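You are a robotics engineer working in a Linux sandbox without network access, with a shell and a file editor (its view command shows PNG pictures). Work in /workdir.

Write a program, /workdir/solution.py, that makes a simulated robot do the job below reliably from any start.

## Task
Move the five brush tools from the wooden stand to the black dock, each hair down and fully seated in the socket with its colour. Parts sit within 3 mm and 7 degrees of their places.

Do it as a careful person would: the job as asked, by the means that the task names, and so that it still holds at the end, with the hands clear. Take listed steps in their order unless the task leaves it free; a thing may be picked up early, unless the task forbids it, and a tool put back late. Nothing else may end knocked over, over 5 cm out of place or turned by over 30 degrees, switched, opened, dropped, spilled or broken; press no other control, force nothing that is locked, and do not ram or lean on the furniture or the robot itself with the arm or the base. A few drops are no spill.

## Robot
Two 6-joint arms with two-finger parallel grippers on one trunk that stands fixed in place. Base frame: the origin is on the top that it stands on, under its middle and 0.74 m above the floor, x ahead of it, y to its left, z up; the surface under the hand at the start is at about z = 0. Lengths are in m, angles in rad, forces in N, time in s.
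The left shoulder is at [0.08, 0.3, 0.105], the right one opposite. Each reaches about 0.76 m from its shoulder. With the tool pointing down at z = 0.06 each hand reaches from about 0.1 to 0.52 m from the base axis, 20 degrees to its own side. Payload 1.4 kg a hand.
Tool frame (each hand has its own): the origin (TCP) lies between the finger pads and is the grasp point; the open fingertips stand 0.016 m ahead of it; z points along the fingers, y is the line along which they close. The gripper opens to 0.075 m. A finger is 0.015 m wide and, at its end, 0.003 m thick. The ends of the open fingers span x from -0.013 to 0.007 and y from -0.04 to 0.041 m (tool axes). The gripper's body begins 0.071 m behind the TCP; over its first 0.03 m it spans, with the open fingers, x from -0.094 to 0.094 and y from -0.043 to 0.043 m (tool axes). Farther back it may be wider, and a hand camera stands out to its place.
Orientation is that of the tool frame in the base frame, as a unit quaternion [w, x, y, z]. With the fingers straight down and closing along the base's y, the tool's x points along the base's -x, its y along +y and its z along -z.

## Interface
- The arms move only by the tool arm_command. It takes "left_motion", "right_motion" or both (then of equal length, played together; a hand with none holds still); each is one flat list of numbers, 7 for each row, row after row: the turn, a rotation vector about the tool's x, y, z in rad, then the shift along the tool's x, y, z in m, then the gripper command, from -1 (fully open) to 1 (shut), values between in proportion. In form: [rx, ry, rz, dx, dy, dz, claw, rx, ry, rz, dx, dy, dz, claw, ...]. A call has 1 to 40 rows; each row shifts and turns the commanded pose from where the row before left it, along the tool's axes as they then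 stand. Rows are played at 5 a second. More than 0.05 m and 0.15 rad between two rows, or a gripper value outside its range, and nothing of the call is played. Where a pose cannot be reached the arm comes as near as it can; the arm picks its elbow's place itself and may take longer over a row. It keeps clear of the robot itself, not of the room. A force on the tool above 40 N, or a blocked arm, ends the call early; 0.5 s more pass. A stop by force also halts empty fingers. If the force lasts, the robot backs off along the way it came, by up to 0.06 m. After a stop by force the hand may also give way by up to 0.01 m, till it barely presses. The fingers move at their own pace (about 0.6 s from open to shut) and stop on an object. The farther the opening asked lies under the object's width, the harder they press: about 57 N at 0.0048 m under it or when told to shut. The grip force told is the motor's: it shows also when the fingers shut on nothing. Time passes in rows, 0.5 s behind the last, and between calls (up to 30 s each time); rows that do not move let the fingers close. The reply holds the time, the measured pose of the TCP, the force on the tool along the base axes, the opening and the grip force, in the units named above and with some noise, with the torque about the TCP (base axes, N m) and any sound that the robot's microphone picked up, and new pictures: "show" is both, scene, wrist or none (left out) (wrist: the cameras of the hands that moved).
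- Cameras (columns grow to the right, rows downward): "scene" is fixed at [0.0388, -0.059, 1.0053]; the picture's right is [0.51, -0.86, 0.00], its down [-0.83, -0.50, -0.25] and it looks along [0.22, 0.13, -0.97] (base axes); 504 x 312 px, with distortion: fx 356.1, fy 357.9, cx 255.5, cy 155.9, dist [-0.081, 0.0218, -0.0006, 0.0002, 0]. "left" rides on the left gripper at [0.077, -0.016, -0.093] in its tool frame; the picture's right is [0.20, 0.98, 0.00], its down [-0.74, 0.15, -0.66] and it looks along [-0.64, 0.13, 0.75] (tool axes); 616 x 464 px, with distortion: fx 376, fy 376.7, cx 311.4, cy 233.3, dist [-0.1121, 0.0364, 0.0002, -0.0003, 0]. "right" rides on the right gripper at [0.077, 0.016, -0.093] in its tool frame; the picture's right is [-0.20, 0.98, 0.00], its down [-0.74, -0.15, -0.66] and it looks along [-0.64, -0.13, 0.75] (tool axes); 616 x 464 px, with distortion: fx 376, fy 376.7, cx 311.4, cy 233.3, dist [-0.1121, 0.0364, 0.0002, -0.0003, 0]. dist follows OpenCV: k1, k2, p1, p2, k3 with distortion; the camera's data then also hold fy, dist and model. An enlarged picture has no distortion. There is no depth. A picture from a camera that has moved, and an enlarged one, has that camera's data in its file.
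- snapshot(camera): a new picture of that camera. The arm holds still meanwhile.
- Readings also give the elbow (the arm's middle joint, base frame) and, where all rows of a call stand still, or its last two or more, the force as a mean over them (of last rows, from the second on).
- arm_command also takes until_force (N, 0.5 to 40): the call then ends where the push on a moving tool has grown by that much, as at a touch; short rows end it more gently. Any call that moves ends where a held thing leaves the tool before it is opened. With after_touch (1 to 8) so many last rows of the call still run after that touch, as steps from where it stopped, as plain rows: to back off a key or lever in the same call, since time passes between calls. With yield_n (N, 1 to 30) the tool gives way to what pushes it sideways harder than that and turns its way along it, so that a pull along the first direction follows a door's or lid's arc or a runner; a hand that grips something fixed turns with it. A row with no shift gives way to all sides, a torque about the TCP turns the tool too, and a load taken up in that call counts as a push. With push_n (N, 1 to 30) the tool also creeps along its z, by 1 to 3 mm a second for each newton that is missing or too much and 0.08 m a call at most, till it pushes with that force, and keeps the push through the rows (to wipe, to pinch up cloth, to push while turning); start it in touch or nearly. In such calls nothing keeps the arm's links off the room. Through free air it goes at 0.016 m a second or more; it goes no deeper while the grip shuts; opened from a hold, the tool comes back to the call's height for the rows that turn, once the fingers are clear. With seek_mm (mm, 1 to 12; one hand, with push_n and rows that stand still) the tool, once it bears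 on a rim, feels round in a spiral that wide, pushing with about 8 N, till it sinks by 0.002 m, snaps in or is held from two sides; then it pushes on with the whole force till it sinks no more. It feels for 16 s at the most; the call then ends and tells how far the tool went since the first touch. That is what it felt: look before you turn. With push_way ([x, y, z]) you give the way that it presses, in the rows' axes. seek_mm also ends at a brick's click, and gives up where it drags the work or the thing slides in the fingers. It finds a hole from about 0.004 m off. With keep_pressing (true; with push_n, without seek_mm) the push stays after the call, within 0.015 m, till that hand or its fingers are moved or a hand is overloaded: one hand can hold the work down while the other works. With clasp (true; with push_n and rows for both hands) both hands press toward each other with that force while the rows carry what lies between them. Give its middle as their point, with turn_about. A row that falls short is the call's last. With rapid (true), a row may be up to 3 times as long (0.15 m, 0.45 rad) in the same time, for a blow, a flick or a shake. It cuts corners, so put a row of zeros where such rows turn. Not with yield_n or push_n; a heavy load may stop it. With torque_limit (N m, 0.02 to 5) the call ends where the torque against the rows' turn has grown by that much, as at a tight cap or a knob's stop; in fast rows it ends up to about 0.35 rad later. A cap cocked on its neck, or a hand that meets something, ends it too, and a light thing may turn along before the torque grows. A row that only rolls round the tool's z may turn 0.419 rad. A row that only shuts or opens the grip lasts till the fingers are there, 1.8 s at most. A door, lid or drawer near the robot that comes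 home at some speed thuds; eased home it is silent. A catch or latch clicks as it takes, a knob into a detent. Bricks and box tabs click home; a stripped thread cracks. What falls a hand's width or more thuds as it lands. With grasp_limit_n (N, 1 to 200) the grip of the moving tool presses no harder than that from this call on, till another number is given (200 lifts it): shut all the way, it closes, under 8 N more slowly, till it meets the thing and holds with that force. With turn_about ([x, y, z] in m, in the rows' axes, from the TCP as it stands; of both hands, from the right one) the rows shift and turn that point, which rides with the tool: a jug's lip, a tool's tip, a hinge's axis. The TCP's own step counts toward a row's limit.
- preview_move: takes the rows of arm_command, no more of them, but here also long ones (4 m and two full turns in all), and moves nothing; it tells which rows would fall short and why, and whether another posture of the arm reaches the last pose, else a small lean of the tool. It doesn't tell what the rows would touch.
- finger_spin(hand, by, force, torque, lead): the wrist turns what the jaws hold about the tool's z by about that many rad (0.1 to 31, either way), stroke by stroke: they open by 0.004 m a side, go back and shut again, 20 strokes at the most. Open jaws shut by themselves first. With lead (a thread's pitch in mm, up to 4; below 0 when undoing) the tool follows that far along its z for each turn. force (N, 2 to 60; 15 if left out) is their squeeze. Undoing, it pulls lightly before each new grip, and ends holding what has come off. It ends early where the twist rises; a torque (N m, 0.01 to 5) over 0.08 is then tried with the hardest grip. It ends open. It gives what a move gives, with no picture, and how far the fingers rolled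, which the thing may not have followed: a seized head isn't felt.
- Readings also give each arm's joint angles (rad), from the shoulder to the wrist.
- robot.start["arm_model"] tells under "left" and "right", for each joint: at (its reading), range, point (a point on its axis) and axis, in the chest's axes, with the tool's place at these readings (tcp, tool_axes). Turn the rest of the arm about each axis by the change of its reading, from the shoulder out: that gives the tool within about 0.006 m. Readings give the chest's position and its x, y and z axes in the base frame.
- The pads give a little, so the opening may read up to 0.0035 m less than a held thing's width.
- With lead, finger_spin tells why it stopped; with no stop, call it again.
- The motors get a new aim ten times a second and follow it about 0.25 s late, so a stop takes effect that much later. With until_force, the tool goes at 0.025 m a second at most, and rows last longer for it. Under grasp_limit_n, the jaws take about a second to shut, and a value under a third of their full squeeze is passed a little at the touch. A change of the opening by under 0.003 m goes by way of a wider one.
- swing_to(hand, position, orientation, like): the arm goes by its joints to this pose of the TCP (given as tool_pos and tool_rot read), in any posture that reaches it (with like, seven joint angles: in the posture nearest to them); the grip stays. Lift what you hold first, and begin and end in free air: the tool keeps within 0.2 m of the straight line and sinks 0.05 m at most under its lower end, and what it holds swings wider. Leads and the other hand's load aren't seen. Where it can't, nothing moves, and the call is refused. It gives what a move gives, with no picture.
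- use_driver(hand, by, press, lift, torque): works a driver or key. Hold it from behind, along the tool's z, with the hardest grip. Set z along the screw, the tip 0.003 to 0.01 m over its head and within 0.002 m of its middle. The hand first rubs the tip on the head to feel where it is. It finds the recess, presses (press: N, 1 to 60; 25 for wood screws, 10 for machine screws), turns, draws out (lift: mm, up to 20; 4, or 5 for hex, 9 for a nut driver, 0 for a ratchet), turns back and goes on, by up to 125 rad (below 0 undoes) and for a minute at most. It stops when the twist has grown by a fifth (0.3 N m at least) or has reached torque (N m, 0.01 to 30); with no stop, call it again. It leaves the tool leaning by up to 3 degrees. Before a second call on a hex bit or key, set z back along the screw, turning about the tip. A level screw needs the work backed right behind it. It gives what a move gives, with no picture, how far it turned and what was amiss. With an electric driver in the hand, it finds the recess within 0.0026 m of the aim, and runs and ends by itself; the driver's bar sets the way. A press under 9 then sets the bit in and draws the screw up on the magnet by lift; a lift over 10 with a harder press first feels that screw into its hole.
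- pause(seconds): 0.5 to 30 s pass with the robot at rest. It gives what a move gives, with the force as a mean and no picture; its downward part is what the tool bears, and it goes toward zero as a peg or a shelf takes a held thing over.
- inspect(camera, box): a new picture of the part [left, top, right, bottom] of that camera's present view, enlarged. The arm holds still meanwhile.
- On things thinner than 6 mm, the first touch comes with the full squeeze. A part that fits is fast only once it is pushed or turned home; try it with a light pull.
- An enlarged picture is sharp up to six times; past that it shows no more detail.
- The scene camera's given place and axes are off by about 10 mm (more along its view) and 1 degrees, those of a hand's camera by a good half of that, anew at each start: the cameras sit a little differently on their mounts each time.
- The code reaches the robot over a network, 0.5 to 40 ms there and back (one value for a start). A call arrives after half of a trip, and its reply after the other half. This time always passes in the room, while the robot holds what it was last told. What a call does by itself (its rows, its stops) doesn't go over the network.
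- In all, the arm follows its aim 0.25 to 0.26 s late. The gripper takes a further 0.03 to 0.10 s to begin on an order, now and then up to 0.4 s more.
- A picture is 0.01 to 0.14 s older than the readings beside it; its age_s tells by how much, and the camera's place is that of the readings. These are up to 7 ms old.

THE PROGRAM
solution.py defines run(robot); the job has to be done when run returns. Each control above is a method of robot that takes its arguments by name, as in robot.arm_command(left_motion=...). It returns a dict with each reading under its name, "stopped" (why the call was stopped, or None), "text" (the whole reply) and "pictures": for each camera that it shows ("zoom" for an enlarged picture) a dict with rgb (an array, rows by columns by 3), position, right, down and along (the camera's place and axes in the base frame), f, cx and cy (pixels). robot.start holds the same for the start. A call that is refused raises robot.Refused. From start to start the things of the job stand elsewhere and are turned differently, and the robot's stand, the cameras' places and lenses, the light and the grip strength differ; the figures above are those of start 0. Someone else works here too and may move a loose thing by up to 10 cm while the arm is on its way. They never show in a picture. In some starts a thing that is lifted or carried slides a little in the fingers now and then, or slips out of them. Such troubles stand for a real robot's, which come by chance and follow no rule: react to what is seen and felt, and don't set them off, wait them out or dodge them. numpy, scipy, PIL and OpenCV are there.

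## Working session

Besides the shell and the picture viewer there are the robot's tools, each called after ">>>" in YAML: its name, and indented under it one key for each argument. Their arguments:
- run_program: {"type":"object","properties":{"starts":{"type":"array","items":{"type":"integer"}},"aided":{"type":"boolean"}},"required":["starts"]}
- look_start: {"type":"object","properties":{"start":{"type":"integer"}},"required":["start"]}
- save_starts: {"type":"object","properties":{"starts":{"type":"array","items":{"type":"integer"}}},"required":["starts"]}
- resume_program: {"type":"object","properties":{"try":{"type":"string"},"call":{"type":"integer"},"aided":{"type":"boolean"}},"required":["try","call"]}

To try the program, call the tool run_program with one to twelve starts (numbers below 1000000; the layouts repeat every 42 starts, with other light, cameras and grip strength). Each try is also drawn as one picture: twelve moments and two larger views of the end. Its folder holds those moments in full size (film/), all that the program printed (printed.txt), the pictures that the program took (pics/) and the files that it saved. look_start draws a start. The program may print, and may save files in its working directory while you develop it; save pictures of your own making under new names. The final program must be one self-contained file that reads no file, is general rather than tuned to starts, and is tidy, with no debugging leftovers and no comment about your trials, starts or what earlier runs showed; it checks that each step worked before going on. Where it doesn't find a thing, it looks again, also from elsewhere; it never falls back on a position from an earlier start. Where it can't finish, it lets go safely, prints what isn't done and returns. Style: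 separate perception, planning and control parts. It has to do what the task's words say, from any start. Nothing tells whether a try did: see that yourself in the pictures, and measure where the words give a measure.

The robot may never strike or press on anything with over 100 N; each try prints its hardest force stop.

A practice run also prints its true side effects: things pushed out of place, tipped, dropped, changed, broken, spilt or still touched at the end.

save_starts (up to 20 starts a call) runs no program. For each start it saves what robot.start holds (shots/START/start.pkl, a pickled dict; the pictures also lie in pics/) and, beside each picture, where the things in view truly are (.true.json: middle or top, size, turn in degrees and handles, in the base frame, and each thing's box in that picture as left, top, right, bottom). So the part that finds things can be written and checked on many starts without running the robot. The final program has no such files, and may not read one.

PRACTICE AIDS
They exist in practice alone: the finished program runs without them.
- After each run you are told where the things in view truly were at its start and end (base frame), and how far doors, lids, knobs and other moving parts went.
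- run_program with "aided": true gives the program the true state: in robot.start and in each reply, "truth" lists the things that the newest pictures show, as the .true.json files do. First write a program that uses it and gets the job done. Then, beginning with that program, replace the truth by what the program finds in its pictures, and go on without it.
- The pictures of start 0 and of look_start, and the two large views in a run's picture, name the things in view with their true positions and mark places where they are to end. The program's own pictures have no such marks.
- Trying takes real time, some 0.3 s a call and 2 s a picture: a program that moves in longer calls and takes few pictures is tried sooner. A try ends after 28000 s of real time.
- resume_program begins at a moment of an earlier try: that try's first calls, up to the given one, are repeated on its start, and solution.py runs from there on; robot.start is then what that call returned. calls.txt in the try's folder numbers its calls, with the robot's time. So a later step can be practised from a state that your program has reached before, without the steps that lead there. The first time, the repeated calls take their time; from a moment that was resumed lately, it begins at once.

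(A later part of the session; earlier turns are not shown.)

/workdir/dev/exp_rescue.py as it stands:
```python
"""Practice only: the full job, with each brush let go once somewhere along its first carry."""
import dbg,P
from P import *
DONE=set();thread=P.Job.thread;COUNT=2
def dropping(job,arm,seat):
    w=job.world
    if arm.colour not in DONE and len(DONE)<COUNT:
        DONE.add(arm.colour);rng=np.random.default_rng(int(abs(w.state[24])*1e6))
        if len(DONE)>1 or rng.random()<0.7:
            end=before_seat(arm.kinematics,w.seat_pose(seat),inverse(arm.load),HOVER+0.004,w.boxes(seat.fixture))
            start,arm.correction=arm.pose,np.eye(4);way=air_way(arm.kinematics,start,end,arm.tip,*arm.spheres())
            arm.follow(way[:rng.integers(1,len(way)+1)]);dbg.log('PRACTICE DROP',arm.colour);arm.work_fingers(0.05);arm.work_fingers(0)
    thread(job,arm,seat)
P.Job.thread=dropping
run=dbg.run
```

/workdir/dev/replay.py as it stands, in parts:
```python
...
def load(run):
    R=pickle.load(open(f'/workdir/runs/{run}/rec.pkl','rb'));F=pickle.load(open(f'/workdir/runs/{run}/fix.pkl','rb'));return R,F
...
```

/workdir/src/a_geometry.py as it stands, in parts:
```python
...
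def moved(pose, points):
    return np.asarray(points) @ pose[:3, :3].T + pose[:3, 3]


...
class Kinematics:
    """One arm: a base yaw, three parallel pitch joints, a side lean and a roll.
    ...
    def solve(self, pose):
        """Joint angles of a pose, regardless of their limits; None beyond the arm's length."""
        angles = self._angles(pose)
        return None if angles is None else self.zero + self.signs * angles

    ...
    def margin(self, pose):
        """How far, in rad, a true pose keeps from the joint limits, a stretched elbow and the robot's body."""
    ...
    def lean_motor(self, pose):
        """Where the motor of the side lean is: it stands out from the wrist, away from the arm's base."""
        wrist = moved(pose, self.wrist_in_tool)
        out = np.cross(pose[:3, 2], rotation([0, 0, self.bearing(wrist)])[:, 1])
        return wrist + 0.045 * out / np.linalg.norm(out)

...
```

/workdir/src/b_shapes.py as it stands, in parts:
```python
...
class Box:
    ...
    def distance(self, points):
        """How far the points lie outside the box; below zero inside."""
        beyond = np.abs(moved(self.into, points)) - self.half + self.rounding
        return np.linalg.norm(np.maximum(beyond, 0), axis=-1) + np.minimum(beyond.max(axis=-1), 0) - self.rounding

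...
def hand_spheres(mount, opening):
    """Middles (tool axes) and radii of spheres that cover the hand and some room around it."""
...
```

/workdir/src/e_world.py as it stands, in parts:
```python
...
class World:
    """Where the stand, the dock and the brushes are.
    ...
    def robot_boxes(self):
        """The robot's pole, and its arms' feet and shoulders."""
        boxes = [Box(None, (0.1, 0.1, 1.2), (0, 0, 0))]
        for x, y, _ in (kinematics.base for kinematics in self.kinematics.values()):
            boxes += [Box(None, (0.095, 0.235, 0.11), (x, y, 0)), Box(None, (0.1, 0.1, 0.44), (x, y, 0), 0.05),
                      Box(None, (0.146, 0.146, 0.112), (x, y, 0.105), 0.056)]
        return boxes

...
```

```bash
cd /workdir && cat src/i_lookout.py src/j_job.py
```

```text
# ---------------------------------------------------------------- control: looking

OTHER = {"left": "right", "right": "left", "stand": "dock", "dock": "stand"}
LEAST_SCORE = 0.2
SURE_FIXTURE = 0.56
SURE_BLOCK = 0.4
LEAST_EDGES = 40
LIKELY_LOOSE = 0.94
SURE_LOOSE = 1.02
MOST_EXAMINED = 12


class Lookout:
    """Points the hands' cameras at things and keeps the world up to date."""

    def __init__(self, arms, world):
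        self.arms, self.world = arms, world
        self.unsure = {"dock", "stand"}

    def take(self, side):
        """The arm of that side, with the other one out of its way."""
        self.arms[OTHER[side]].park()
        return self.arms[side]

    def missing(self):
        held = [arm.colour for arm in self.arms.values()]
        return [colour for colour in COLOURS if colour not in self.world.seats and colour not in held]

    def look_at(self, side, points, choice, others=()):
        """A picture of the points from the best viewpoint, or from one of the next best; None if there is none."""
        arm = self.arms[side]
        pose = next(itertools.islice(viewpoints(arm.kinematics, arm.view(), points, arm.tip, others), choice, None), None)
        if pose is None:
            return None
        if arm.load is None:
            arm.set_opening(FULL_OPENING)
        self.take(side).travel(pose)
        return arm.picture()

    def obstacles(self, arm, fixture):
        """What may hide parts of a fixture from a hand's camera."""
        held = [] if arm.load is None else brush_shape(arm.colour).placed(arm.pose @ arm.load).boxes
        return held + self.world.boxes(OTHER[fixture]) + self.world.loose_boxes()

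    def take_in(self, arm, picture, fixture, fit):
        """Updates the world and the arm's pose by a sighting, and moves the picture's camera to match."""
        tool = self.world.take_in(arm.side, arm.joints, fixture, inverse(arm.pose) @ fit.pose)
        arm.correction = tool @ inverse(arm.pose) @ arm.correction
        picture.pose = tool @ arm.mount

    def sight(self, arm, fixture):
        """Looks at a fixture whose place is about known, and at the brush in the hand."""
        picture, world = arm.picture(), self.world
        if arm.load is not None:
            brush = locate_held(picture, arm.colour, arm.pose, arm.pose @ arm.load, world.boxes(fixture))
            arm.load = inverse(arm.pose) @ brush
        shape, guess, others = world.shape(fixture), world.pose(fixture), self.obstacles(arm, fixture)
        if len(expected_edges(picture, shape.placed(guess), others).points) < LEAST_EDGES:
            return picture
        fit = locate_fixture(picture, shape, guess, others, world.doubt(arm.side, arm.joints, fixture), arm.pose)
        if not is_sure(fit, SURE_FIXTURE):
            self.unsure.add(fixture)
            raise Setback(f"the {fixture} is not where it was")
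        self.take_in(arm, picture, fixture, fit)
        return picture

    def sight_block(self, arm, colour, doubt=SEATED):
        """The pose of a brush that the hand is close to and that should be in its seat."""
        world, seat = self.world, self.world.seats[colour]
        picture = self.sight(arm, seat.fixture)
        fit = locate_block(picture, colour, world.seat_pose(seat), world.boxes(seat.fixture, colour), doubt)
        if not is_sure(fit, SURE_BLOCK):
            self.unsure.add(seat.fixture)
            raise Setback(f"the {colour} brush is not where it was")
        if seat.fixture == "stand":
            world.seats[colour] = seat._replace(yaw=yaw_of(inverse(world.pose("stand")) @ fit.pose))
        return fit.pose

    def search(self, picture, fixture):
        """Where on the table a picture shows the fixture, or None."""
        if picture is None:
            return None
        if fixture in self.world.found:
            yaws = yaw_of(self.world.pose(fixture)) + np.radians(np.arange(-80, 80, 2))
        else:
            yaws = np.radians(np.arange(-180, 180 if fixture == "stand" else 0, 2))
        score, pose = search_table(picture, self.world.shape(fixture), yaws)
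        return pose if score > LEAST_SCORE else None

    def clues(self, fixture):
        """Places where the fixture may be: where it was, then where views over the whole table show it."""
        sides = ["left", "right"]
        if fixture in self.world.found:
            yield self.world.pose(fixture)
        elif OTHER[fixture] in self.world.found and self.world.pose(OTHER[fixture])[1, 3] > 0:
            sides.reverse()
        for choice, side in itertools.product(range(3), sides):
            pose = self.search(self.look_at(side, half_table(self.arms[side].kinematics), choice), fixture)
            if pose is not None:
                yield pose

    def survey(self, fixture):
        """Finds a fixture and the brushes in it. A brush that shows from no side counts as missing."""
        world = self.world
        colours = world.colours_in(fixture) + self.missing()
        expected = set(colours if fixture == "stand" else world.colours_in(fixture))
        for guess in self.clues(fixture):
            readings = []
            for choice in range(3):
                side = "left" if guess[1, 3] > 0 else "right"
                picture = self.look_at(side, fixture_points(fixture, guess), choice)
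                guess = self.search(picture, fixture)
                if guess is None:
                    break
                blocks = self.read(self.arms[side], picture, fixture, guess, colours)
                readings += [] if blocks is None else [blocks]
                if readings and expected <= set().union(*readings):
                    break
            if readings:
                world.seats = {colour: seat for colour, seat in world.seats.items() if seat.fixture != fixture}
                world.seats.update({colour: Seat(fixture, *place) for blocks in readings for colour, place in blocks.items()})
                world.loose = {colour: pose for colour, pose in world.loose.items() if colour not in world.seats}
                self.unsure.discard(fixture)
                return
        raise Setback(f"the {fixture} is not to be found")

    def read(self, arm, picture, fixture, guess, colours):
        """Takes in the fixture that a picture shows near the guess. Returns its brushes, or None if it is unclear."""
        world, others = self.world, self.obstacles(arm, fixture)
        pose, labels = locate_fixture(picture, world.shape(fixture), guess, others).pose, world.labels
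        if fixture == "dock" and fixture not in world.found:
            labels = read_labels(picture, pose, others)
            if labels is None:
                return None
        bare = stand_shape() if fixture == "stand" else dock_shape(labels)
        fit, blocks = read_fixture(picture, fixture, bare, pose, colours, others)
        if not is_sure(fit, SURE_FIXTURE):
            return None
        world.labels = labels
        if fixture not in world.found:
            world.put(fixture, fit.pose)
        self.take_in(arm, picture, fixture, fit)
        return blocks

    def patches(self, colour, points, choice):
        """Looks at the points, and gives the score, brush pose and patch of all that may be the brush, best first."""
        others = self.world.boxes("stand") + self.world.boxes("dock")
        picture = self.look_at("left" if points[:, 1].mean() > 0 else "right", points, choice, others)
        patches = [] if picture is None else patches_in(picture, colour, self.world.label_boxes(colour), others)
        return sorted(((*fit_brush([patch]), patch) for patch in patches), key=lambda option: -option[0])

    def examine(self, colour, first, place):
        """The pose of the brush that a patch belongs to, told by looks from other sides; None if it is no brush."""
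        patches, score, pose = [first], 0.0, None
        for look in looks_around(place, 0.04):
            patches += [patch for own, _, patch in self.patches(colour, *look) if own > 0.85 and may_be_one([*patches, patch])][:1]
            if len(patches) > 1:
                score, pose = fit_brush(patches)
            if len(patches) > 2 and score > SURE_LOOSE:
                break
        return pose if score > (SURE_LOOSE if len(patches) < 3 else LIKELY_LOOSE) else None

    def find_loose(self, colour):
        """Searches the table for a brush, beginning where it was last. Returns whether it was found."""
        start, examined = self.world.loose.get(colour, self.world.pose("stand"))[:3, 3], []
        for look in looks_over_table(start):
            for score, guess, patch in self.patches(colour, *look):
                place = moved(guess, HEAD_MIDDLE)
                if score > LIKELY_LOOSE and len(examined) < MOST_EXAMINED and all(patch.miss(old) > 0.025 for old in examined):
                    examined.append(place)
                    pose = self.examine(colour, patch, place)
                    if pose is not None:
                        self.world.loose[colour] = pose
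                        return True
        return False

    def sight_loose(self, arm, colour, guess):
        """The pose of a loose brush that the hand is close to."""
        fit = locate_loose(arm.picture(), colour, guess, self.world.boxes("stand") + self.world.boxes("dock"))
        if not is_sure(fit, SURE_BLOCK):
            raise Setback(f"the {colour} brush does not lie where it seemed to")
        return fit.pose
# ---------------------------------------------------------------- control: the job

MOST_STEPS = 60
MOST_SETBACKS = 10  # in a row
MOST_EFFORTS = 10  # to recover one brush


class Job:
    """Takes the brushes one by one to their sockets, planning anew after every move and every setback."""

    def __init__(self, robot):
        self.arms = {side: Arm(robot, side) for side in MOUNTS}
        self.world = World({side: arm.kinematics for side, arm in self.arms.items()})
        self.lookout = Lookout(self.arms, self.world)
        self.barred, self.stance = [], None
        self.efforts = dict.fromkeys(COLOURS, 0)
        self.setbacks, self.checked = 0, False

    def planner(self):
        return Planner(self.world, {side: arm.mount for side, arm in self.arms.items()}, self.barred)

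    def grasp(self, arm, colour, block, grip):
        """Lowers the open fingers around a block and shuts them on it."""
        arm.approach(over_seat(arm.kinematics, block, grip, 0.0), 0.001)
        arm.take_hold(colour, block, grip_width(grip_across(grip)))
        del self.world.seats[colour]

    def pick(self, arm, colour, grip):
        seat = self.world.seats[colour]
        self.stance = seat[:2], arm.side, grip_across(grip)
        arm.set_opening(grip_width(grip_across(grip)) + 2 * GRIP_ROOM)
        arm.travel(before_seat(arm.kinematics, self.world.seat_pose(seat), grip, 0.06))
        block = self.lookout.sight_block(arm, colour)
        height = min(0.08, arm.pose[2, 3] - TOP - GRIP_HEIGHT)
        above, around = (over_seat(arm.kinematics, block, grip, step) for step in (height, 0.025))
        arm.follow([above])
        arm.approach(around, 0.002)
        self.grasp(arm, colour, self.lookout.sight_block(arm, colour), grip)
        arm.rise(HOVER)

    def over(self, arm, seat, height, shift=(0, 0)):
        """The tool's pose for the brush in the hand over a seat, or shifted from there along the seat's axes."""
        pose = over_seat(arm.kinematics, self.world.seat_pose(seat) @ frame(place=(*shift, 0)), inverse(arm.load), height)
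        if pose is None:
            raise Setback(f"the {seat.fixture} is out of reach")
        return pose

    def thread(self, arm, seat):
        """Brings the brush's hair and shaft down through the opening. Where they meet the rim, it tries beside."""
        neighbours = self.world.boxes(seat.fixture)
        arm.travel(before_seat(arm.kinematics, self.world.seat_pose(seat), inverse(arm.load), HOVER + 0.004, neighbours))
        for shift in ((0, 0), (0, 0), (0, 0.003), (0, -0.003), (0.005, 0), (-0.005, 0)):
            self.lookout.sight(arm, seat.fixture)
            way = [self.over(arm, seat, height, share * np.array(shift))
                   for height, share in ((HOVER - 0.003, 1), (0.06, 1), (0.045, 1), (0.03, 0), (ENTRY, 0))]
            arm.follow(way[:1])
            arm.settle(way[0], arm.tip, 0.0015)
            if arm.feel_along(way[1:]):
                return
            arm.rise(HOVER)
        raise Setback(f"the {arm.colour} brush does not find the opening")

    def push_home(self, arm, seat):
        """Lowers the tenon into the opening. Where it meets the rim, it tries a little ahead and behind."""
        for shift in (0, 0, 0.0025, -0.0025, 0):
            if arm.height < ENTRY - 0.003:
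                arm.rise(ENTRY + 0.002)
            self.lookout.sight(arm, seat.fixture)
            pose = self.over(arm, seat, ENTRY)
            arm.settle(shifted(pose, shift * heading_of(pose)), moved(arm.load, (0, 0, -TENON[2])))
            arm.play(straight(arm.command, raised(arm.command, -ENTRY - 0.002), 0.004), until_force=TOUCH)
            if arm.height < 0.002:
                break

    def place(self, arm, seat):
        """Seats the brush, lets go and looks at it; if it stands askew, it is gripped and seated again."""
        colour = arm.colour
        self.stance = seat[:2], arm.side, grip_across(inverse(arm.load))
        self.thread(arm, seat)
        for _ in range(3):
            self.push_home(arm, seat)
            grip, self.world.seats[colour] = inverse(arm.load), seat
            arm.let_go(arm.opening + 2 * GRIP_ROOM)
            arm.rise(0.03)
            block = self.lookout.sight_block(arm, colour, ASKEW)
            if block[2, 3] - TOP < 0.002 and lean_of(block) < 0.06:
                return
            self.grasp(arm, colour, block, grip)
        raise Setback(f"the {colour} brush does not stay seated")

    def gather(self, arm, colour, hold, way_out):
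        """Picks up a brush that lies about."""
        self.stance, brush = (colour, arm.side, hold.kind), self.world.loose[colour]
        arm.set_opening(hold.width + 2 * GRIP_ROOM)
        arm.travel(backed(brush @ hold.grip, APPROACH))
        for distance in (0.035, 0.0):
            brush = self.lookout.sight_loose(arm, colour, brush)
            arm.approach(backed(brush @ hold.grip, distance), 0.0015)
        arm.take_hold(colour, brush, hold.width)
        del self.world.loose[colour]
        if not arm.feel_along(straight(arm.pose, shifted(arm.pose, way_out))):
            raise Setback(f"the {colour} brush is caught on something")
        arm.rise(HOVER)

    def recover(self, colour, planner):
        """Searches for a brush that is in no seat and picks it up, if a hand can get at it."""
        rescue = Rescue(planner, colour)
        side, hold = rescue.take(self.world.loose[colour]) if self.lookout.find_loose(colour) else (None, None)
        self.efforts[colour] += 1 if hold else MOST_EFFORTS / 2
        if hold:
            self.checked = False
            self.gather(self.lookout.take(side), colour, hold, rescue.way_out(self.world.loose[colour], hold))

    def lay_down(self, arm, planner):
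        """Lays the brush in the hand on a clear part of the table."""
        brush = Rescue(planner, arm.colour).clearing(arm.side, Hold("as held", inverse(arm.load), arm.opening, 0.0))
        if brush is None:
            raise Setback(f"there is no room for the {arm.colour} brush")
        pose = raised(brush @ inverse(arm.load), -0.003)
        if not arm.head_for(pose) and arm.pose[2, 3] > pose[2, 3] + 0.01:
            if math.dist(arm.pose[:2, 3], pose[:2, 3]) > 0.04:
                raise Setback("something is in the hand's way")
            arm.feel_along(straight(arm.pose, pose))
        self.world.loose[arm.colour] = brush
        arm.let_go(arm.opening + 3 * GRIP_ROOM)
        arm.rise(0.06)

    def set_down(self, arm, planner):
        """Puts the brush in the hand into the best seat that its grip allows, else or after many setbacks on the table."""
        seat = planner.refuge(arm.colour, arm.side, inverse(arm.load), -0.01)[1]
        if seat is None or self.setbacks >= MOST_SETBACKS / 2:
            self.lay_down(arm, planner)
        else:
            self.place(arm, seat)

    def step(self):
        """Does what is next to do. Returns False if nothing is left that can be done."""
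        for fixture in sorted(self.lookout.unsure, reverse=True):
            self.lookout.survey(fixture)
        planner = self.planner()
        holding = [side for side, arm in self.arms.items() if arm.load is not None]
        lost = [colour for colour in self.lookout.missing() if self.efforts[colour] < MOST_EFFORTS]
        fallen = [colour for colour in lost if colour in self.world.loose and self.efforts[colour] < MOST_EFFORTS / 2]
        if holding:
            self.set_down(self.lookout.take(holding[0]), planner)
        elif fallen:
            self.recover(fallen[0], planner)
        elif move := planner.next_move():
            self.checked, arm = False, self.lookout.take(move.side)
            self.pick(arm, move.colour, move.grip)
            self.place(arm, move.target)
        elif not self.checked:
            self.checked = True
            self.lookout.unsure.update(("dock", "stand") if self.lookout.missing() else ("dock",))
        elif lost:
            self.recover(lost[0], planner)
        else:
            return False
        return True

    def take_back(self, setback):
        """Notes a setback and takes the hands up and out of whatever they are at."""
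        print(f"Trying again: {setback}")
        self.barred.append(self.stance)
        if isinstance(setback, Slip):
            self.world.loose[setback.colour] = frame(place=(*setback.place[:2], 0))
        if isinstance(setback, (Slip, Bump)):
            self.lookout.unsure.update(("dock", "stand"))
        for arm in self.arms.values():
            with contextlib.suppress(Setback):
                arm.rise(0.06 if arm.load is None else HOVER)

    def finish(self):
        """Empties the hands, takes them clear and tells how far the job got."""
        for side, arm in self.arms.items():
            with contextlib.suppress(Setback):
                if arm.load is not None:
                    self.lay_down(self.lookout.take(side), self.planner())
        for arm in self.arms.values():
            with contextlib.suppress(Setback):
                arm.park()
        left = [colour for colour in COLOURS if not self.world.is_home(colour)]
        print(f"Not in the dock: {', '.join(left)}" if left else "All five brushes are seated in their sockets.")

    def work(self):
        for _ in range(MOST_STEPS):
            try:
                if self.setbacks == MOST_SETBACKS or not self.step():
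                    break
                self.setbacks = 0
            except Setback as setback:
                self.setbacks += 1
                self.take_back(setback)
        self.finish()


def run(robot):
    Job(robot).work()
```

```bash
cd /workdir && cat src/e_world.py src/d_lost.py && cat dev/t26.py dev/t28.py dev/rescuetest.py && cat solution.py && ls runs | tail -20
```

```text
# ---------------------------------------------------------------- perception: what is known of the world

Seat = namedtuple("Seat", "fixture index yaw")


class World:
    """Where the stand, the dock and the brushes are.

    A Kalman filter over all sightings estimates the two fixtures' places (x, y, yaw) together with
    the errors of the arms' readings.
    """

    PARTS = {"left": slice(0, 12), "right": slice(12, 24), "stand": slice(24, 27), "dock": slice(27, 30)}
    ARM_SPREAD = [0.012, 0.015, 0.015, 0.05, 0.03, 0.04, 0.006, 0.012, 0.002, 0.012, 0.003, 0.004]
    PLACE_SPREAD = [0.03, 0.03, 0.1]
    PLAY = covariance_of(0.007, 0.007, 0.007, 0.0016, 0.0016, 0.0016)  # what the arms' errors leave unexplained
    CREEP = covariance_of(0.0005, 0.0005, 0.003)  # how far the loose stand may shift between two sightings
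    SURPRISE = 25

    def __init__(self, kinematics):
        self.kinematics = kinematics
        self.covariance = covariance_of(*self.ARM_SPREAD * 2, *self.PLACE_SPREAD * 2)
        self.state = np.zeros(len(self.covariance))
        self.labels = ["paint"] * len(COLOURS)
        self.seats = {}
        self.loose = {}  # the poses, as far as they are known, of brushes that lie about
        self.found = set()

    def pose(self, fixture, state=None):
        x, y, yaw = (self.state if state is None else state)[self.PARTS[fixture]]
        return upright((x, y, TOP), yaw)

    def seat_pose(self, seat):
        return self.pose(seat.fixture) @ upright(OPENINGS[seat.fixture][seat.index], seat.yaw)

    def goal(self, colour):
        return Seat("dock", self.labels.index(colour), 0.0)

    def is_home(self, colour):
        return colour in self.seats and self.seats[colour][:2] == self.goal(colour)[:2]

    def colours_in(self, fixture):
        return [colour for colour, seat in self.seats.items() if seat.fixture == fixture]

    def shape(self, fixture, without=None):
        """The fixture with the brushes in it, in its own frame."""
        shape = stand_shape() if fixture == "stand" else dock_shape(self.labels)
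        for colour, seat in self.seats.items():
            if seat.fixture == fixture and colour != without:
                shape += block_shape(colour).placed(upright(OPENINGS[fixture][seat.index], seat.yaw))
        for opening in OPENINGS[fixture] if fixture == "stand" and fixture not in self.found else ():
            shape += unknown_block_shape().placed(frame(place=opening))
        return shape

    def boxes(self, fixture, without=None):
        """What of a fixture and its brushes may hide other things."""
        boxes = self.shape(fixture, without).boxes if fixture in self.found else []
        return [box.placed(self.pose(fixture)) for box in boxes]

    def loose_boxes(self, without=None):
        return [box.placed(pose) for colour, pose in self.loose.items() if colour != without
                for box in brush_shape(colour).boxes]

    def robot_boxes(self):
        """The robot's pole, and its arms' feet and shoulders."""
        boxes = [Box(None, (0.1, 0.1, 1.2), (0, 0, 0))]
        for x, y, _ in (kinematics.base for kinematics in self.kinematics.values()):
            boxes += [Box(None, (0.095, 0.235, 0.11), (x, y, 0)), Box(None, (0.1, 0.1, 0.44), (x, y, 0), 0.05),
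                      Box(None, (0.146, 0.146, 0.112), (x, y, 0.105), 0.056)]
        return boxes

    def solids(self):
        """The fixtures as if they were solid, and the brushes in them."""
        boxes = [Box(None, (*size, TOP), (0, 0, -TOP / 2), pose=self.pose(fixture))
                 for fixture, size in (("stand", STAND), ("dock", DOCK))]
        return boxes + [self.room_of(seat) for seat in self.seats.values()]

    def room_of(self, seat):
        """What a brush takes up above its seat."""
        return Box(None, (*BLOCK[:2], KNOB_TOP), (0, 0, KNOB_TOP / 2), pose=self.seat_pose(seat))

    def label_boxes(self, colour):
        socket = self.seat_pose(self.goal(colour))
        return [Box(None, (*LABEL, DOCK_PLATE), (0, side * (DOCK[1] - LABEL[1]) / 2, -DOCK_PLATE / 2), pose=socket)
                for side in (-1, 1)]

    def put(self, fixture, pose):
        """Forgets where the fixture was and takes it to be near this pose."""
        part = self.PARTS[fixture]
        self.found.add(fixture)
        self.state[part] = pose[0, 3], pose[1, 3], yaw_of(pose)
        self.covariance[part, :] = self.covariance[:, part] = 0
        self.covariance[part, part] = covariance_of(*self.PLACE_SPREAD)

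    def tool_from(self, side, joints, fixture, state):
        """The pose of a tool in a fixture's frame."""
        return inverse(self.pose(fixture, state)) @ self.kinematics[side].true_pose(joints, state[self.PARTS[side]])

    def slopes(self, *sighting):
        tool = self.tool_from(*sighting, self.state)
        trials = self.state + 1e-5 * np.eye(len(self.state))
        return np.array([offset(tool, self.tool_from(*sighting, trial)) for trial in trials]).T / 1e-5

    def doubt(self, *sighting):
        """The covariance, in tool axes, of where an arm at its joint readings should see a fixture."""
        slopes = self.slopes(*sighting)
        return slopes @ self.covariance @ slopes.T + self.PLAY

    def take_in(self, side, joints, fixture, seen):
        """Learns from the fixture's pose as seen in tool axes. Returns the tool's pose that this tells."""
        sighting, loose = (side, joints, fixture), self.PARTS["stand"]
        error = offset(self.tool_from(*sighting, self.state), inverse(seen))
        if fixture == "stand" and error @ np.linalg.solve(self.doubt(*sighting), error) > self.SURPRISE:
            self.put("stand", self.kinematics[side].true_pose(joints) @ seen)
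            error = offset(self.tool_from(*sighting, self.state), inverse(seen))
        slopes = self.slopes(*sighting)
        gain = self.covariance @ slopes.T @ np.linalg.inv(self.doubt(*sighting))
        self.state += gain @ error
        self.covariance -= gain @ slopes @ self.covariance
        self.covariance[loose, loose] += self.CREEP
        for arm, kinematics in self.kinematics.items():
            kinematics.calibrate(self.state[self.PARTS[arm]].copy())
        return self.pose(fixture) @ inverse(seen)
# ---------------------------------------------------------------- perception: finding a loose brush

HEAD_MIDDLE = np.array([0, 0, 0.014])


class Patch:
    """A patch of one colour in a picture, which may be the head of a brush."""

    HEAD = [Box(None, 2 * box.half, box.pose[:3, 3], 0.001) for box in head_shape("any").boxes]

    def __init__(self, picture, mask, others):
        self.picture, self.others = picture, others
        left, top, width, height = cv2.boundingRect(np.uint8(mask))
        middle, side = np.array([left + width / 2, top + height / 2]), 0.75 * max(width, height)
        pixels = middle + side * np.array(list(itertools.product(np.linspace(-1, 1, 22), repeat=2)))
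        pixels = pixels[picture.shows(pixels)]
        self.rays, self.filled = picture.rays(pixels), sampled(np.float32(mask), pixels[None])[0]
        self.ray = picture.rays(np.argwhere(mask).mean(axis=0)[None, ::-1])[0]
        self.depths = np.min([box.entry(picture.eye, picture.eye + self.rays) for box in others], axis=0)

    def at_height(self, heights):
        return self.picture.eye + np.multiply.outer((heights - self.picture.eye[2]) / self.ray[2], self.ray)

    def miss(self, point):
        """How far the patch's ray passes from a point."""
        return np.linalg.norm(np.cross(point - self.picture.eye, self.ray))

    def head_entry(self, rots, middles, points):
        eyes, points = ((places - middles[:, None]) @ rots + HEAD_MIDDLE for places in (self.picture.eye, points))
        return np.minimum(*(box.entry(eyes, points) for box in self.HEAD))

    def thin_parts(self, rots, middles):
        """How clearly the shaft and the knob of each brush stand out where they are not hidden."""
        eye = self.picture.eye
        heights = np.r_[np.linspace(-0.05, -0.018, 6), 0.037, 0.039] - HEAD_MIDDLE[2]
        points = middles[:, None] + heights[:, None] * rots[:, None, :, 2]
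        across = np.cross(rots[:, :, 2], middles - eye)[:, None]
        across = across / np.linalg.norm(across, axis=2, keepdims=True) * np.where(heights > 0, KNOB * 1.3, SHAFT)[:, None]
        on, left, right = (sampled(self.picture.rgb, self.picture.project(points + side * across)) for side in (0, -1, 1))
        contrast = np.minimum(np.linalg.norm(on - left, axis=2), np.linalg.norm(on - right, axis=2))
        entry = np.min([self.head_entry(rots, middles, points), *(box.entry(eye, points) for box in self.others)], axis=0)
        shown = self.picture.shows(self.picture.project(points)) & (entry > 1)
        return np.where(shown, ramp(contrast, 0.03, 0.15), 0.35).mean(axis=1)

    def scores(self, rots, middles):
        """How well brushes that are turned so and have their heads about there explain the patch."""
        eye = self.picture.eye
        covered = self.head_entry(rots, middles, eye + self.rays) < self.depths
        shifts = np.average(self.rays, 0, self.filled) - covered @ self.rays / np.maximum(covered.sum(axis=1, keepdims=True), 1)
        shifts = np.clip(shifts * np.linalg.norm(middles - eye, axis=1, keepdims=True), -0.008, 0.008)
        covered = self.head_entry(rots, middles + shifts, eye + self.rays) < self.depths
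        overlap = covered @ self.filled / np.maximum(covered, self.filled).sum(axis=1)
        return overlap + 0.2 * self.thin_parts(rots, middles + shifts) - (shifts ** 2).sum(axis=1) / 0.03 ** 2


def crossing(patches):
    """The point that lies nearest to the rays of all patches."""
    across = [np.eye(3) - np.outer(patch.ray, patch.ray) for patch in patches]
    return np.linalg.solve(sum(across), sum(part @ patch.picture.eye for part, patch in zip(across, patches)))


def may_be_one(patches):
    """Whether patches seen from different sides may show the same thing on or over the table."""
    if np.ptp([patch.ray for patch in patches], axis=0).max() < 0.15:
        return False
    point = crossing(patches)
    return -0.01 < point[2] < 0.17 and all(patch.miss(point) < 0.012 for patch in patches)


def oddness(rots, middles):
    """What speaks against poses of a brush: hair in the table, a slant on it, or hair up on a fixture."""
    slopes, heights = rots[:, 2, 2], middles[:, 2]
    sunk = np.maximum((BRUSH_DROP + HEAD_MIDDLE[2]) * slopes - heights - 0.005, 0)
    return 10 * sunk + 0.04 * ramp(np.abs(slopes), 0.03, 0.2) * (heights < 0.035) + 0.1 * ramp(slopes, -0.1, -0.4) * (heights > 0.05)


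def laid_flat(brush, sight):
    """The brush lying flat on the table or a fixture if it nearly does, which may shift it along the line of sight."""
    axis, middle = np.abs(brush[2, :2]).argmax(), moved(brush, BLOCK_MIDDLE)
    up, height = brush[:3, axis] * np.sign(brush[2, axis]), wrapped(middle[2] - BLOCK[axis] / 2, TOP)
    if up[2] < 0.96 or abs(height) > 0.02:
        return brush
    return shifted(turned(brush, Rotation.align_vectors([(0, 0, 1)], [up])[0].as_rotvec(), middle), -sight * height / sight[2])


def fit_brush(patches):
    """The score and the pose of the brush that best explains patches seen from one side or from several."""
    random, rots = np.random.default_rng(0), Rotation.random(1500, 0).as_matrix()
    middles = np.tile(crossing(patches), (1500, 1)) if patches[1:] else patches[0].at_height(np.linspace(0.014, 0.13, 1500))
    for share in (1.0, 0.7, 0.5, 0.3, 0.15, 0.1):
        scores = np.mean([patch.scores(rots, middles) for patch in patches], axis=0) - oddness(rots, middles)
        best = np.argsort(-scores)[:round(50 * share)].repeat(round(9 / share))
        pose = frame(rots[best[0]], middles[best[0]] - rots[best[0]] @ HEAD_MIDDLE)
        steps = random.normal(size=(len(best), 6)) * np.repeat((0.15, 0.003), 3) * share
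        rots, middles = Rotation.from_rotvec(steps[:, :3]).as_matrix() @ rots[best], middles[best] + steps[:, 3:]
    return scores.max(), laid_flat(pose, sum(patch.ray for patch in patches))


def opened(mask):
    """The mask without its specks and slivers."""
    return cv2.morphologyEx(np.uint8(mask), cv2.MORPH_OPEN, np.ones((3, 3)))


def patches_in(picture, colour, labels, others):
    """The patches of a colour that have about the size of a brush's head. Labels are boxes to pass over."""
    _, parts = cv2.connectedComponents(opened(picture.maps[colour] > 0.5))
    picture = picture.copy()
    for box in labels:
        picture.hide(box.corners())
    parts *= opened((parts > 0) & (picture.hidden == 0))
    patches = []
    for index in np.flatnonzero(np.bincount(parts.ravel())[1:] > 150) + 1:
        patch = Patch(picture, parts == index, others)
        distance = (picture.eye[2] - BLOCK[1] / 2) / max(1e-3, -patch.ray[2])
        if distance < 0.7 and 0.022 < math.sqrt((parts == index).sum()) * distance / picture.focal[0] < 0.12:
            patches.append(patch)
    return patches


def locate_loose(picture, colour, guess, others):
    """A loose brush close to the camera. One that lies flat has little room to be tilted or raised."""
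    tilt, height = (0.03, 0.003) if abs(guess[2, 2]) < 0.04 else (0.12, 0.008)
    doubt = covariance_of(tilt, tilt, 0.1, 0.007, 0.007, height)
    return locate_fixture(picture, head_shape(colour), guess, others, doubt, frame(place=moved(guess, BLOCK_MIDDLE)))
from P import *
import re,collections
from scipy.optimize import minimize
m,out=pickle.load(open('/workdir/runs/027_start0/body.pkl','rb'))
K=Kinematics(m['right'],np.array([0,0,.105]));T=[];Y=[]
for p,t in out:
    if t.startswith('every'): T+=list(p[-3:]);Y+=[0]*len(p[-3:])
    elif 'body' in t:
        rows=[int(x) for x in re.findall(r'\d+',t.split('(')[0])];f=rows[0]-1
        T+=list(p[max(0,f-3):f]);Y+=[0]*len(p[max(0,f-3):f]);T.append(p[f]);Y.append(1)
    else: print(t[:150])
T=np.array(T);Y=np.array(Y);print(len(Y),Y.sum())
J=np.array([K.solve(t) for t in T]);pickle.dump((T,Y,J),open('/workdir/tmp/bodyset.pkl','wb'))
mar=np.array([K.margin(t) for t in T]);print('margin>0.04: bad',(Y[mar>.04]).sum(),'of',(mar>.04).sum())
import matplotlib
from P import *
np.set_printoptions(precision=3)
m,out=pickle.load(open('/workdir/runs/027_start0/body.pkl','rb'))
K=Kinematics(m['right'],np.array([0,0,.105]));T,Y,J=pickle.load(open('/workdir/tmp/bodyset.pkl','rb'));Y=Y>0
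G,Rr=hand_spheres(MOUNTS['right'],0.075)
W=np.einsum('nij,gj->ngi',T[:,:3,:3],G)+T[:,None,:3,3]
mar=np.array([K.margin(t) for t in T]);mot=np.array([K.lean_motor(t) for t in T])
w=World({'right':K,'left':Kinematics(m['left'],np.array([0,0,.105]))})
rb=np.min([(b.distance(W)-Rr).min(1) for b in w.robot_boxes()],axis=0);rm=np.min([b.distance(mot)-0.05 for b in w.robot_boxes()],axis=0);tb=(TABLE.distance(W)-Rr).min(1)
ok=(mar>.04)&(rb>0)&(rm>0)&(tb>0);print('accepted',ok.sum(),'bad among',Y[ok].sum(),'rejected good',(~ok&~Y&(tb>0)).sum())
def seg(a,b):
    a=np.broadcast_to(a,(len(T),3))[:,None];b=np.broadcast_to(b,(len(T),3))[:,None];d=b-a
    s=np.clip(((W-a)*d).sum(2)/np.maximum((d*d).sum(2),1e-9),0,1);return np.linalg.norm(W-a-s[...,None]*d,axis=2)-Rr
A=(J-K.zero)*K.signs;yaw,rise=A[:,0],-A[:,1];o=np.c_[np.cos(yaw),np.sin(yaw),0*yaw]
sh=np.r_[K.base[:2],0.105]+0.02*o;el=sh+0.264*(o*np.cos(rise)[:,None]+np.outer(np.sin(rise),[0,0,1]))
F={'sh':seg(sh,sh),'base':seg(np.r_[K.base[:2],0],np.r_[K.base[:2],.105]),'upper':seg(sh,el),'pole':seg(np.zeros(3),np.array([0,0,1.]))}
F['foot']=Box(None,(0.075,0.22,0.09),(0.0625,-0.3,0)).distance(W)-Rr
for k,f in F.items():
    d=f.min(1);print(k,[(round(th,3),int((Y&ok&(d<th)).sum()),int((~Y&ok&(d<th)).sum())) for th in np.arange(0.02,0.11,0.01)])
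for i in np.flatnonzero(ok&Y)[:40]: print(J[i].round(2),T[i,:3,3],{k:(round(f[i].min(),3),int(f[i].argmin())) for k,f in F.items() if f[i].min()<0.12})
from plantest import *
from multiprocessing import Pool
def one(k):
    rng=np.random.default_rng(k);i=k%42;w,d=world_of(i)
    order=rng.permutation(5);n=rng.integers(0,5)
    for j in order[:n]: w.seats[COLOURS[j]]=w.goal(COLOURS[j])
    c=COLOURS[order[n]];del w.seats[c];sol=w.solids()
    while 1:
        x,y=rng.normal((0.28,-0.05),(0.11,0.17));q=rng.integers(4);rot=Rotation.from_euler("zyz",(q*np.pi/2,np.pi/2,rng.uniform(0,6.28))).as_matrix()
        b=frame(rot,(x,y,BLOCK[q%2]/2));pts=np.vstack([bx.placed(b).corners() for bx in brush_shape(c).boxes])
        if x>0.07 and min(s_.distance(pts).min() for s_ in sol)>0 and leaf_dist(d,pts).min()>0 and min(np.hypot(x-.06,abs(y)-.3),np.hypot(x,y))>0.08: break
    t0=time.time();R=Rescue(Planner(w,MOUNTS,[]),c);t1=time.time();out=[];near=9;ok=False
    for _ in range(3):
        side,h=R.take(b)
        if side is None: out.append('NONE');break
        mid,r=hand_spheres(MOUNTS[side],0.05);near=min(near,*[(leaf_dist(d,moved(backed(b@h.grip,bk),mid))-r).min() for bk in(0,.08)])
        out.append('%s %s t%d c%.1f'%(side[0],h.kind,round(np.degrees(tilt_of(h.grip))),R.access(side,b,h)))
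        cost,seat=R.planner.refuge(c,side,h.grip,-0.01)
        if seat: out.append('>%s %.1f'%(seat.fixture,cost));ok=True;break
        b=R.clearing(side,h)
        if b is None: out.append('NOCLEAR');break
        out.append('lay(%.2f,%.2f)'%(*b[:2,3],))
    return k,ok,'(%.2f,%.2f) gap %.3f'%(x,y,min(s_.distance(pts).min() for s_ in sol)),' '.join(out),'leaf %.3f'%near,'%.0f+%.0fs'%(t1-t0,time.time()-t1)
if __name__=='__main__':
    R=Pool(2).map(one,range(int(sys.argv[1]),int(sys.argv[2])),1)
    for r in R: print(*r)
    print(sum(r[1] for r in R),len(R))
import sys
sys.path.insert(0,'/workdir/dev')
from exp_body2 import run
027_start0
028_start15
028_start34
028_start35
028_start36
028_start37
028_start38
028_start39
028_start4
028_start40
028_start41
029_start18
029_start19
029_start2
029_start22
029_start25
029_start27
029_start32
029_start38
030_start0
```

```bash
cd /workdir/dev && cat exp_body2.py plantest.py; cat P.py; cat solution_rescue.py; cat story.sh
```

```text
"""Practice only: asks preview_move about low poses of the left hand near both bases and the pole."""
from P import *
import P
def run(robot):
    other=Arm(robot,'right');other.park();arm=Arm(robot,'left');arm.work_fingers(0.045);K=arm.kinematics;rng=np.random.default_rng(0);out=[];t0=time.time();start=arm.read_pose
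    while time.time()-t0<600 and len(out)<5000:
        u=rng.random()
        xy=(rng.uniform(0.04,0.2),rng.uniform(-0.42,-0.1)) if u<0.4 else (rng.uniform(-0.06,0.14),rng.uniform(-0.1,0.1)) if u<0.6 else (rng.uniform(-0.06,0.2),rng.uniform(0.1,0.48))
        lean=rng.uniform(0,1.2);d=rng.uniform(0,6.28)
        pose=frame(rotation([lean*np.cos(d),lean*np.sin(d),0])@rotation([0,0,rng.uniform(0,6.28)])@np.diag([-1.,1,-1]),(*xy,rng.uniform(0.02,0.035)))
        j=K.solve(pose)
        if j is None or min((j-K.low).min(),(K.high-j).min())<0.03: continue
        mid,r=hand_spheres(MOUNTS['left'],0.045)
        if (moved(pose,mid)[:,2]-r).min()<0: continue
        poses=by_joints(K,start,pose)
        if len(poses)>40: continue
        rows=[]
        for a,b in zip([start]+poses,poses): rows+=[*map(float,offset(a,b)),arm.claw]
        try: text=robot.preview_move(left_motion=rows)['text']
        except robot.Refused as e: text='REFUSED '+str(e)
        out.append((np.array(poses),text))
    pickle.dump((robot.start['arm_model'],out),open('body.pkl','wb'));print(len(out))
from P import *
s=pickle.load(open('/workdir/shots/0/start.pkl','rb'))
D=pickle.load(open('/workdir/tmp/dock0.pkl','rb'))
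def truth(i): return {x['name'].split()[0]:x for f in glob.glob(f'/workdir/shots/{i}/pics/*.true.json') for x in json.load(open(f))['things']}
def world_of(i,shift=(0,0,0)):
    K={a:Kinematics(s['arm_model'][a],np.array(s['chest position'])) for a in('left','right')}
    for k in K.values(): k.calibrate(np.r_[np.radians([0,0,-0.5,-2,0,0]),np.zeros(6)])
    d=truth(i);w=World(K);w.labels=list(COLOURS);t=d['drying']
    w.put('stand',upright([t['centre'][0]+shift[0],t['centre'][1]+shift[1],0],np.radians(t['yaw'])+shift[2]));w.put('dock',upright([D[i][1],D[i][2],0],-math.pi/2))
    for k,(c,y) in enumerate(zip(['yellow','red','green','white','blue'],[35,80,60,-20,-50])): w.seats[c]=Seat('stand',k,np.radians(y))
    return w,d
def leaf_dist(d,pts):
    l=d['leaflet'];p=moved(inverse(upright([*l['centre'][:2],0],np.radians(l['yaw']))),pts)
    n=np.array([0.265,0.0965]);n/=np.linalg.norm(n);a=(np.abs(p[:,1])-0.0965)*n[0]+p[:,2]*n[1];b=np.abs(p[:,0])-0.21
    return np.hypot(np.maximum(np.maximum(a,p[:,2]-0.265),0),np.maximum(b,0))
if __name__=='__main__':
  for i in range(int(sys.argv[1]),int(sys.argv[2])):
    w,d=world_of(i);out=[];t0=time.time();near=9
    for _ in range(15):
        m=Planner(w,MOUNTS,[]).next_move()
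        if m is None: break
        src=w.seats[m.colour]
        for se in(src,m.target):
            mid,r=hand_spheres(MOUNTS[m.side],0.05);near=min(near,(leaf_dist(d,moved(w.seat_pose(se)@m.grip,mid))-r).min())
        w.seats[m.colour]=m.target;out.append('%s%s%d%s%s'%(m.colour[0],m.side[0].upper(),round(np.degrees(math.acos(-m.grip[2,2]))),'|-'[grip_across(m.grip)],'' if w.is_home(m.colour) else '@turn' if m.target[:2]==src[:2] else '>'+m.target.fixture[0]+str(m.target.index)))
    print(i,'OK' if all(map(w.is_home,COLOURS)) else 'FAIL',len(out),' '.join(out),'leaf %.3f'%near,'%.0fs'%(time.time()-t0),flush=True)
import glob,pickle,json,sys,time
from scipy.optimize import least_squares
for _f in sorted(glob.glob('/workdir/src/*.py')): exec(compile(open(_f).read(),_f,'exec'))
np.set_printoptions(suppress=True,linewidth=200,precision=2)
def draw(picture,shapes,others=(),scale=2,reach=3,im=None):
    if im is None: im=cv2.resize((picture.rgb[:,:,::-1]**0.8*255).astype(np.uint8),None,fx=scale,fy=scale,interpolation=cv2.INTER_CUBIC)
    for sh in shapes:
        e=expected_edges(picture,sh,others);px=e.pixels
        if not len(px): continue
        d,f=find_edges(picture,e,reach)
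        for p,dd,ff in zip(px,d,f):
            c=(0,255,0) if ff and abs(dd)<1.5 else (0,165,255) if ff else (255,0,255)
            cv2.circle(im,tuple(np.int32(((p+0.5)*scale-0.5)*16)),20,c,-1,cv2.LINE_AA,4)
    return im
def tool_of(r,a):
    q=r[a+'_tool_rot'];return frame(Rotation.from_quat([*q[1:],q[0]]).as_matrix(),r[a+'_tool_pos'])
def fmt(s): return str(np.round(np.r_[np.degrees(s[:3]),np.array(s[3:])*1e3],1))
def sheet(path,ims,cols):
    ims=list(ims)
    while len(ims)%cols: ims.append(np.zeros_like(ims[0]))
    cv2.imwrite(path,np.vstack([np.hstack(ims[r:r+cols]) for r in range(0,len(ims),cols)]))
import sys
sys.path.insert(0,'/workdir/dev')
from exp_rescue import run
#!/bin/bash
# short story of the rescues in runs
for d in "$@"; do echo "== $d"; grep -E "\] (TAKE |CLEAR|REFUGE|SETBACK|PRACTICE|STOPPED|LOOK_AT|Traceback|MOVE)|spot|FOUND" $d/dbg.txt | sed -E "s/Seat\(fixture=//; s/, yaw=.*//; s/np.float64//; s/the force on the tool changed by as much as was asked/force/; s/; the commanded pose.*//; s/stopped in //; s/PRACTICE //; s/ brush has slipped.*//; s/\[([0-9]+) [0-9]+\]/\1/; s/'axis'.*//; s/([0-9]\.[0-9]{2})[0-9]{3,}/\1/g; s/'//g" | awk '/LOOK_AT/{n++;next} / spot/{next} /SETBACK in play : the [a-z]*$/{next} /SETBACK in follow : row/{next} {if(n)printf "(%d looks) ",n; n=0; printf "%s | ",$0} END{print ""}'; done
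```

```bash
cd /workdir/dev && export OMP_NUM_THREADS=1 OPENBLAS_NUM_THREADS=1 && cat > t32.py <<'EOF'
from P import *
import re,collections
np.set_printoptions(precision=3)
m,out=pickle.load(open('/workdir/runs/030_start0/body.pkl','rb'))
K=Kinematics(m['left'],np.array([0,0,.105]));KR=Kinematics(m['right'],np.array([0,0,.105]))
print(K.base,KR.base,K.low,K.high)
print(collections.Counter(re.sub(r'[\d.,\- ]+',' ',t)[:110] for p,t in out).most_common(12))
T=[];Y=[]
for p,t in out:
    T.append(p[-1])
    if t.startswith('every'): Y.append(0)
    else:
        rows=[int(x) for x in re.findall(r'\d+',t.split('(')[0])]
        Y.append(1 if len(p) in rows else 2)
T=np.array(T);Y=np.array(Y);print(collections.Counter(Y))
for p,t in out[:8]: print(len(p),t[:300])
pickle.dump((T,Y),open('/workdir/tmp/bodyset2.pkl','wb'))
EOF
python t32.py
```

```text
[0.06  0.3   0.064] [ 0.06  -0.3    0.064] [-2.583 -1.536  0.035 -1.536  0.035 -2.059] [3.019 2.059 3.054 1.536 3.107 2.059]
[("left hand would fall short: row (row : the arm would meet the robot's body; short by m and rad; no clear postu", 2018), ('every row is in reach', 1235), ('left hand would fall short: row (row : the arm would meet the other arm; short by m and rad; no clear posture ', 143), ("left hand would fall short: row (row : the arm would meet the robot's body; short by m and rad; another postur", 139), ('left hand would fall short: row (row : the arm would meet the other arm; short by m and rad; another posture o', 1)]
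Counter({np.int64(1): 2288, np.int64(0): 1235, np.int64(2): 13})
16 every row is in reach
17 every row is in reach
15 left hand would fall short: row 13, 14, 15 (row 13: the arm would meet the robot's body; short by 0.009 m and 0.052 rad; no clear posture reaches the last pose from here)
8 left hand would fall short: row 6, 7, 8 (row 6: the arm would meet the robot's body; short by 0.006 m and 0.017 rad; no clear posture reaches the last pose from here)
19 left hand would fall short: row 16, 17, 18, 19 (row 16: the arm would meet the robot's body; short by 0.021 m and 0.122 rad; no clear posture reaches the last pose from here; it does with the tool turned by [-0.524, 0.035, -0.017] rad about the base axes)
22 left hand would fall short: row 16, 17, 19, 20, 21, 22 (row 16: the arm would meet the robot's body; short by 0.018 m and 0.122 rad; another posture of the arm reaches the last pose)
14 left hand would fall short: row 13, 14 (row 13: the arm would meet the robot's body; short by 0.01 m and 0.017 rad; no clear posture reaches the last pose from here)
14 every row is in reach
```

```bash
cd /workdir/dev && export OMP_NUM_THREADS=1 OPENBLAS_NUM_THREADS=1 && cat > t33.py <<'EOF'
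from P import *
np.set_printoptions(precision=3)
m,out=pickle.load(open('/workdir/runs/030_start0/body.pkl','rb'))
K=Kinematics(m['left'],np.array([0,0,.105]));KR=Kinematics(m['right'],np.array([0,0,.105]))
T,Y=pickle.load(open('/workdir/tmp/bodyset2.pkl','rb'));Y=Y==1
other=np.array(['other arm' in t for p,t in out])
G,Rr=hand_spheres(MOUNTS['left'],0.045)
W=np.einsum('nij,gj->ngi',T[:,:3,:3],G)+T[:,None,:3,3]
J=np.array([K.solve(t) for t in T])
jm=np.minimum((J-K.low).min(1),(K.high-J).min(1))
wr=np.array([moved(t,K.wrist_in_tool) for t in T]);cam=np.array([moved(t,K.CAMERA) for t in T])
mar=np.array([K.margin(t) for t in T]);mot=np.array([K.lean_motor(t) for t in T])
w=World({'left':K,'right':KR});B=w.robot_boxes()
rb=np.array([(b.distance(W)-Rr).min(1) for b in B]);rm=np.array([b.distance(mot)-0.05 for b in B])
reg={'right base':T[:,1,3]<-0.1,'pole':abs(T[:,1,3])<=0.1,'own':T[:,1,3]>0.1}
rules={'joint':jm>0.04,'wbase':np.hypot(wr[:,0]-.06,wr[:,1]-.3)-0.035>0.0133,'wpole':np.hypot(wr[:,0],wr[:,1])-.085>.0133,'wx':wr[:,0]-.05>.0133,'cam':np.hypot(*cam[:,:2].T)-.07>.0133,'tilt':T[:,2,2]<-0.5,'y':T[:,1,3]>-0.29}
for i,n in enumerate(['pole','lfoot','lbase','lsh','rfoot','rbase','rsh']): rules['h_'+n]=rb[i]>0;rules['m_'+n]=rm[i]>0
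ok=np.all(list(rules.values()),axis=0)
for n,r in reg.items():
    print(n,r.sum(),'good',(r&~Y).sum(),'accepted',(r&ok).sum(),'bad accepted',(r&ok&Y).sum())
    for k,v in rules.items():
        rest=np.all([u for kk,u in rules.items() if kk!=k],axis=0)
        if (r&~v).sum(): print('   %-8s rejects good %3d bad %3d | only this: good %3d bad %3d'%(k,(r&~v&~Y).sum(),(r&~v&Y).sum(),(r&~v&rest&~Y).sum(),(r&~v&rest&Y).sum()))
# map of good TCP places
im=np.full((1000,500,3),255,np.uint8)
f=lambda p:(int((p[0]+0.1)*1000*1.2),int((0.5-p[1])*1000))
for t,y,o,oo in zip(T,Y,ok,other):
    cv2.circle(im,f(t[:2,3]),3 if not y else 1,(255,0,255) if y and o else ((200,200,0) if oo else (0,0,255)) if y else (0,170,0) if o else (255,100,0),-1)
cv2.imwrite('/workdir/tmp/map.png',im)
EOF
python t33.py
```

```text
right base 600 good 318 accepted 200 bad accepted 1
   joint    rejects good   4 bad   6 | only this: good   3 bad   0
   wpole    rejects good  11 bad   9 | only this: good   0 bad   0
   wx       rejects good  36 bad 117 | only this: good  16 bad   5
   cam      rejects good   9 bad  11 | only this: good   3 bad   0
   tilt     rejects good   3 bad  10 | only this: good   2 bad   0
   y        rejects good   3 bad  39 | only this: good   0 bad   0
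   h_pole   rejects good  33 bad  25 | only this: good  10 bad   1
   m_pole   rejects good   3 bad   7 | only this: good   0 bad   0
   h_rfoot  rejects good  27 bad 236 | only this: good  15 bad  27
   h_rbase  rejects good   5 bad 146 | only this: good   0 bad   0
   m_rbase  rejects good   4 bad 118 | only this: good   1 bad   0
   h_rsh    rejects good  39 bad 199 | only this: good  26 bad   1
   m_rsh    rejects good   2 bad  63 | only this: good   0 bad   0
pole 928 good 251 accepted 87 bad accepted 0
   joint    rejects good   0 bad   6 | only this: good   0 bad   0
   wpole    rejects good  22 bad 428 | only this: good   0 bad   0
   wx       rejects good  36 bad 550 | only this: good   3 bad   2
   cam      rejects good  65 bad 258 | only this: good   5 bad   0
   tilt     rejects good   1 bad   6 | only this: good   1 bad   0
   h_pole   rejects good 151 bad 673 | only this: good  48 bad  28
   m_pole   rejects good  32 bad 379 | only this: good   1 bad   0
   h_lfoot  rejects good   3 bad   6 | only this: good   0 bad   1
own 2008 good 679 accepted 330 bad accepted 1
   joint    rejects good   1 bad  14 | only this: good   0 bad   0
   wbase    rejects good   0 bad  75 | only this: good   0 bad   0
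   wpole    rejects good  12 bad  46 | only this: good   0 bad   0
   wx       rejects good 200 bad 669 | only this: good 103 bad  46
   cam      rejects good   1 bad  15 | only this: good   0 bad   0
   tilt     rejects good   1 bad  17 | only this: good   1 bad   1
   h_pole   rejects good  36 bad  90 | only this: good   6 bad   2
   m_pole   rejects good  50 bad 114 | only this: good   5 bad   0
   h_lfoot  rejects good  85 bad 1014 | only this: good  31 bad  41
   m_lfoot  rejects good   0 bad  19 | only this: good   0 bad   0
   h_lbase  rejects good  11 bad 908 | only this: good   1 bad   0
   m_lbase  rejects good   0 bad 109 | only this: good   0 bad   0
   h_lsh    rejects good 132 bad 1098 | only this: good  74 bad  25
   m_lsh    rejects good   0 bad 102 | only this: good   0 bad   0
```

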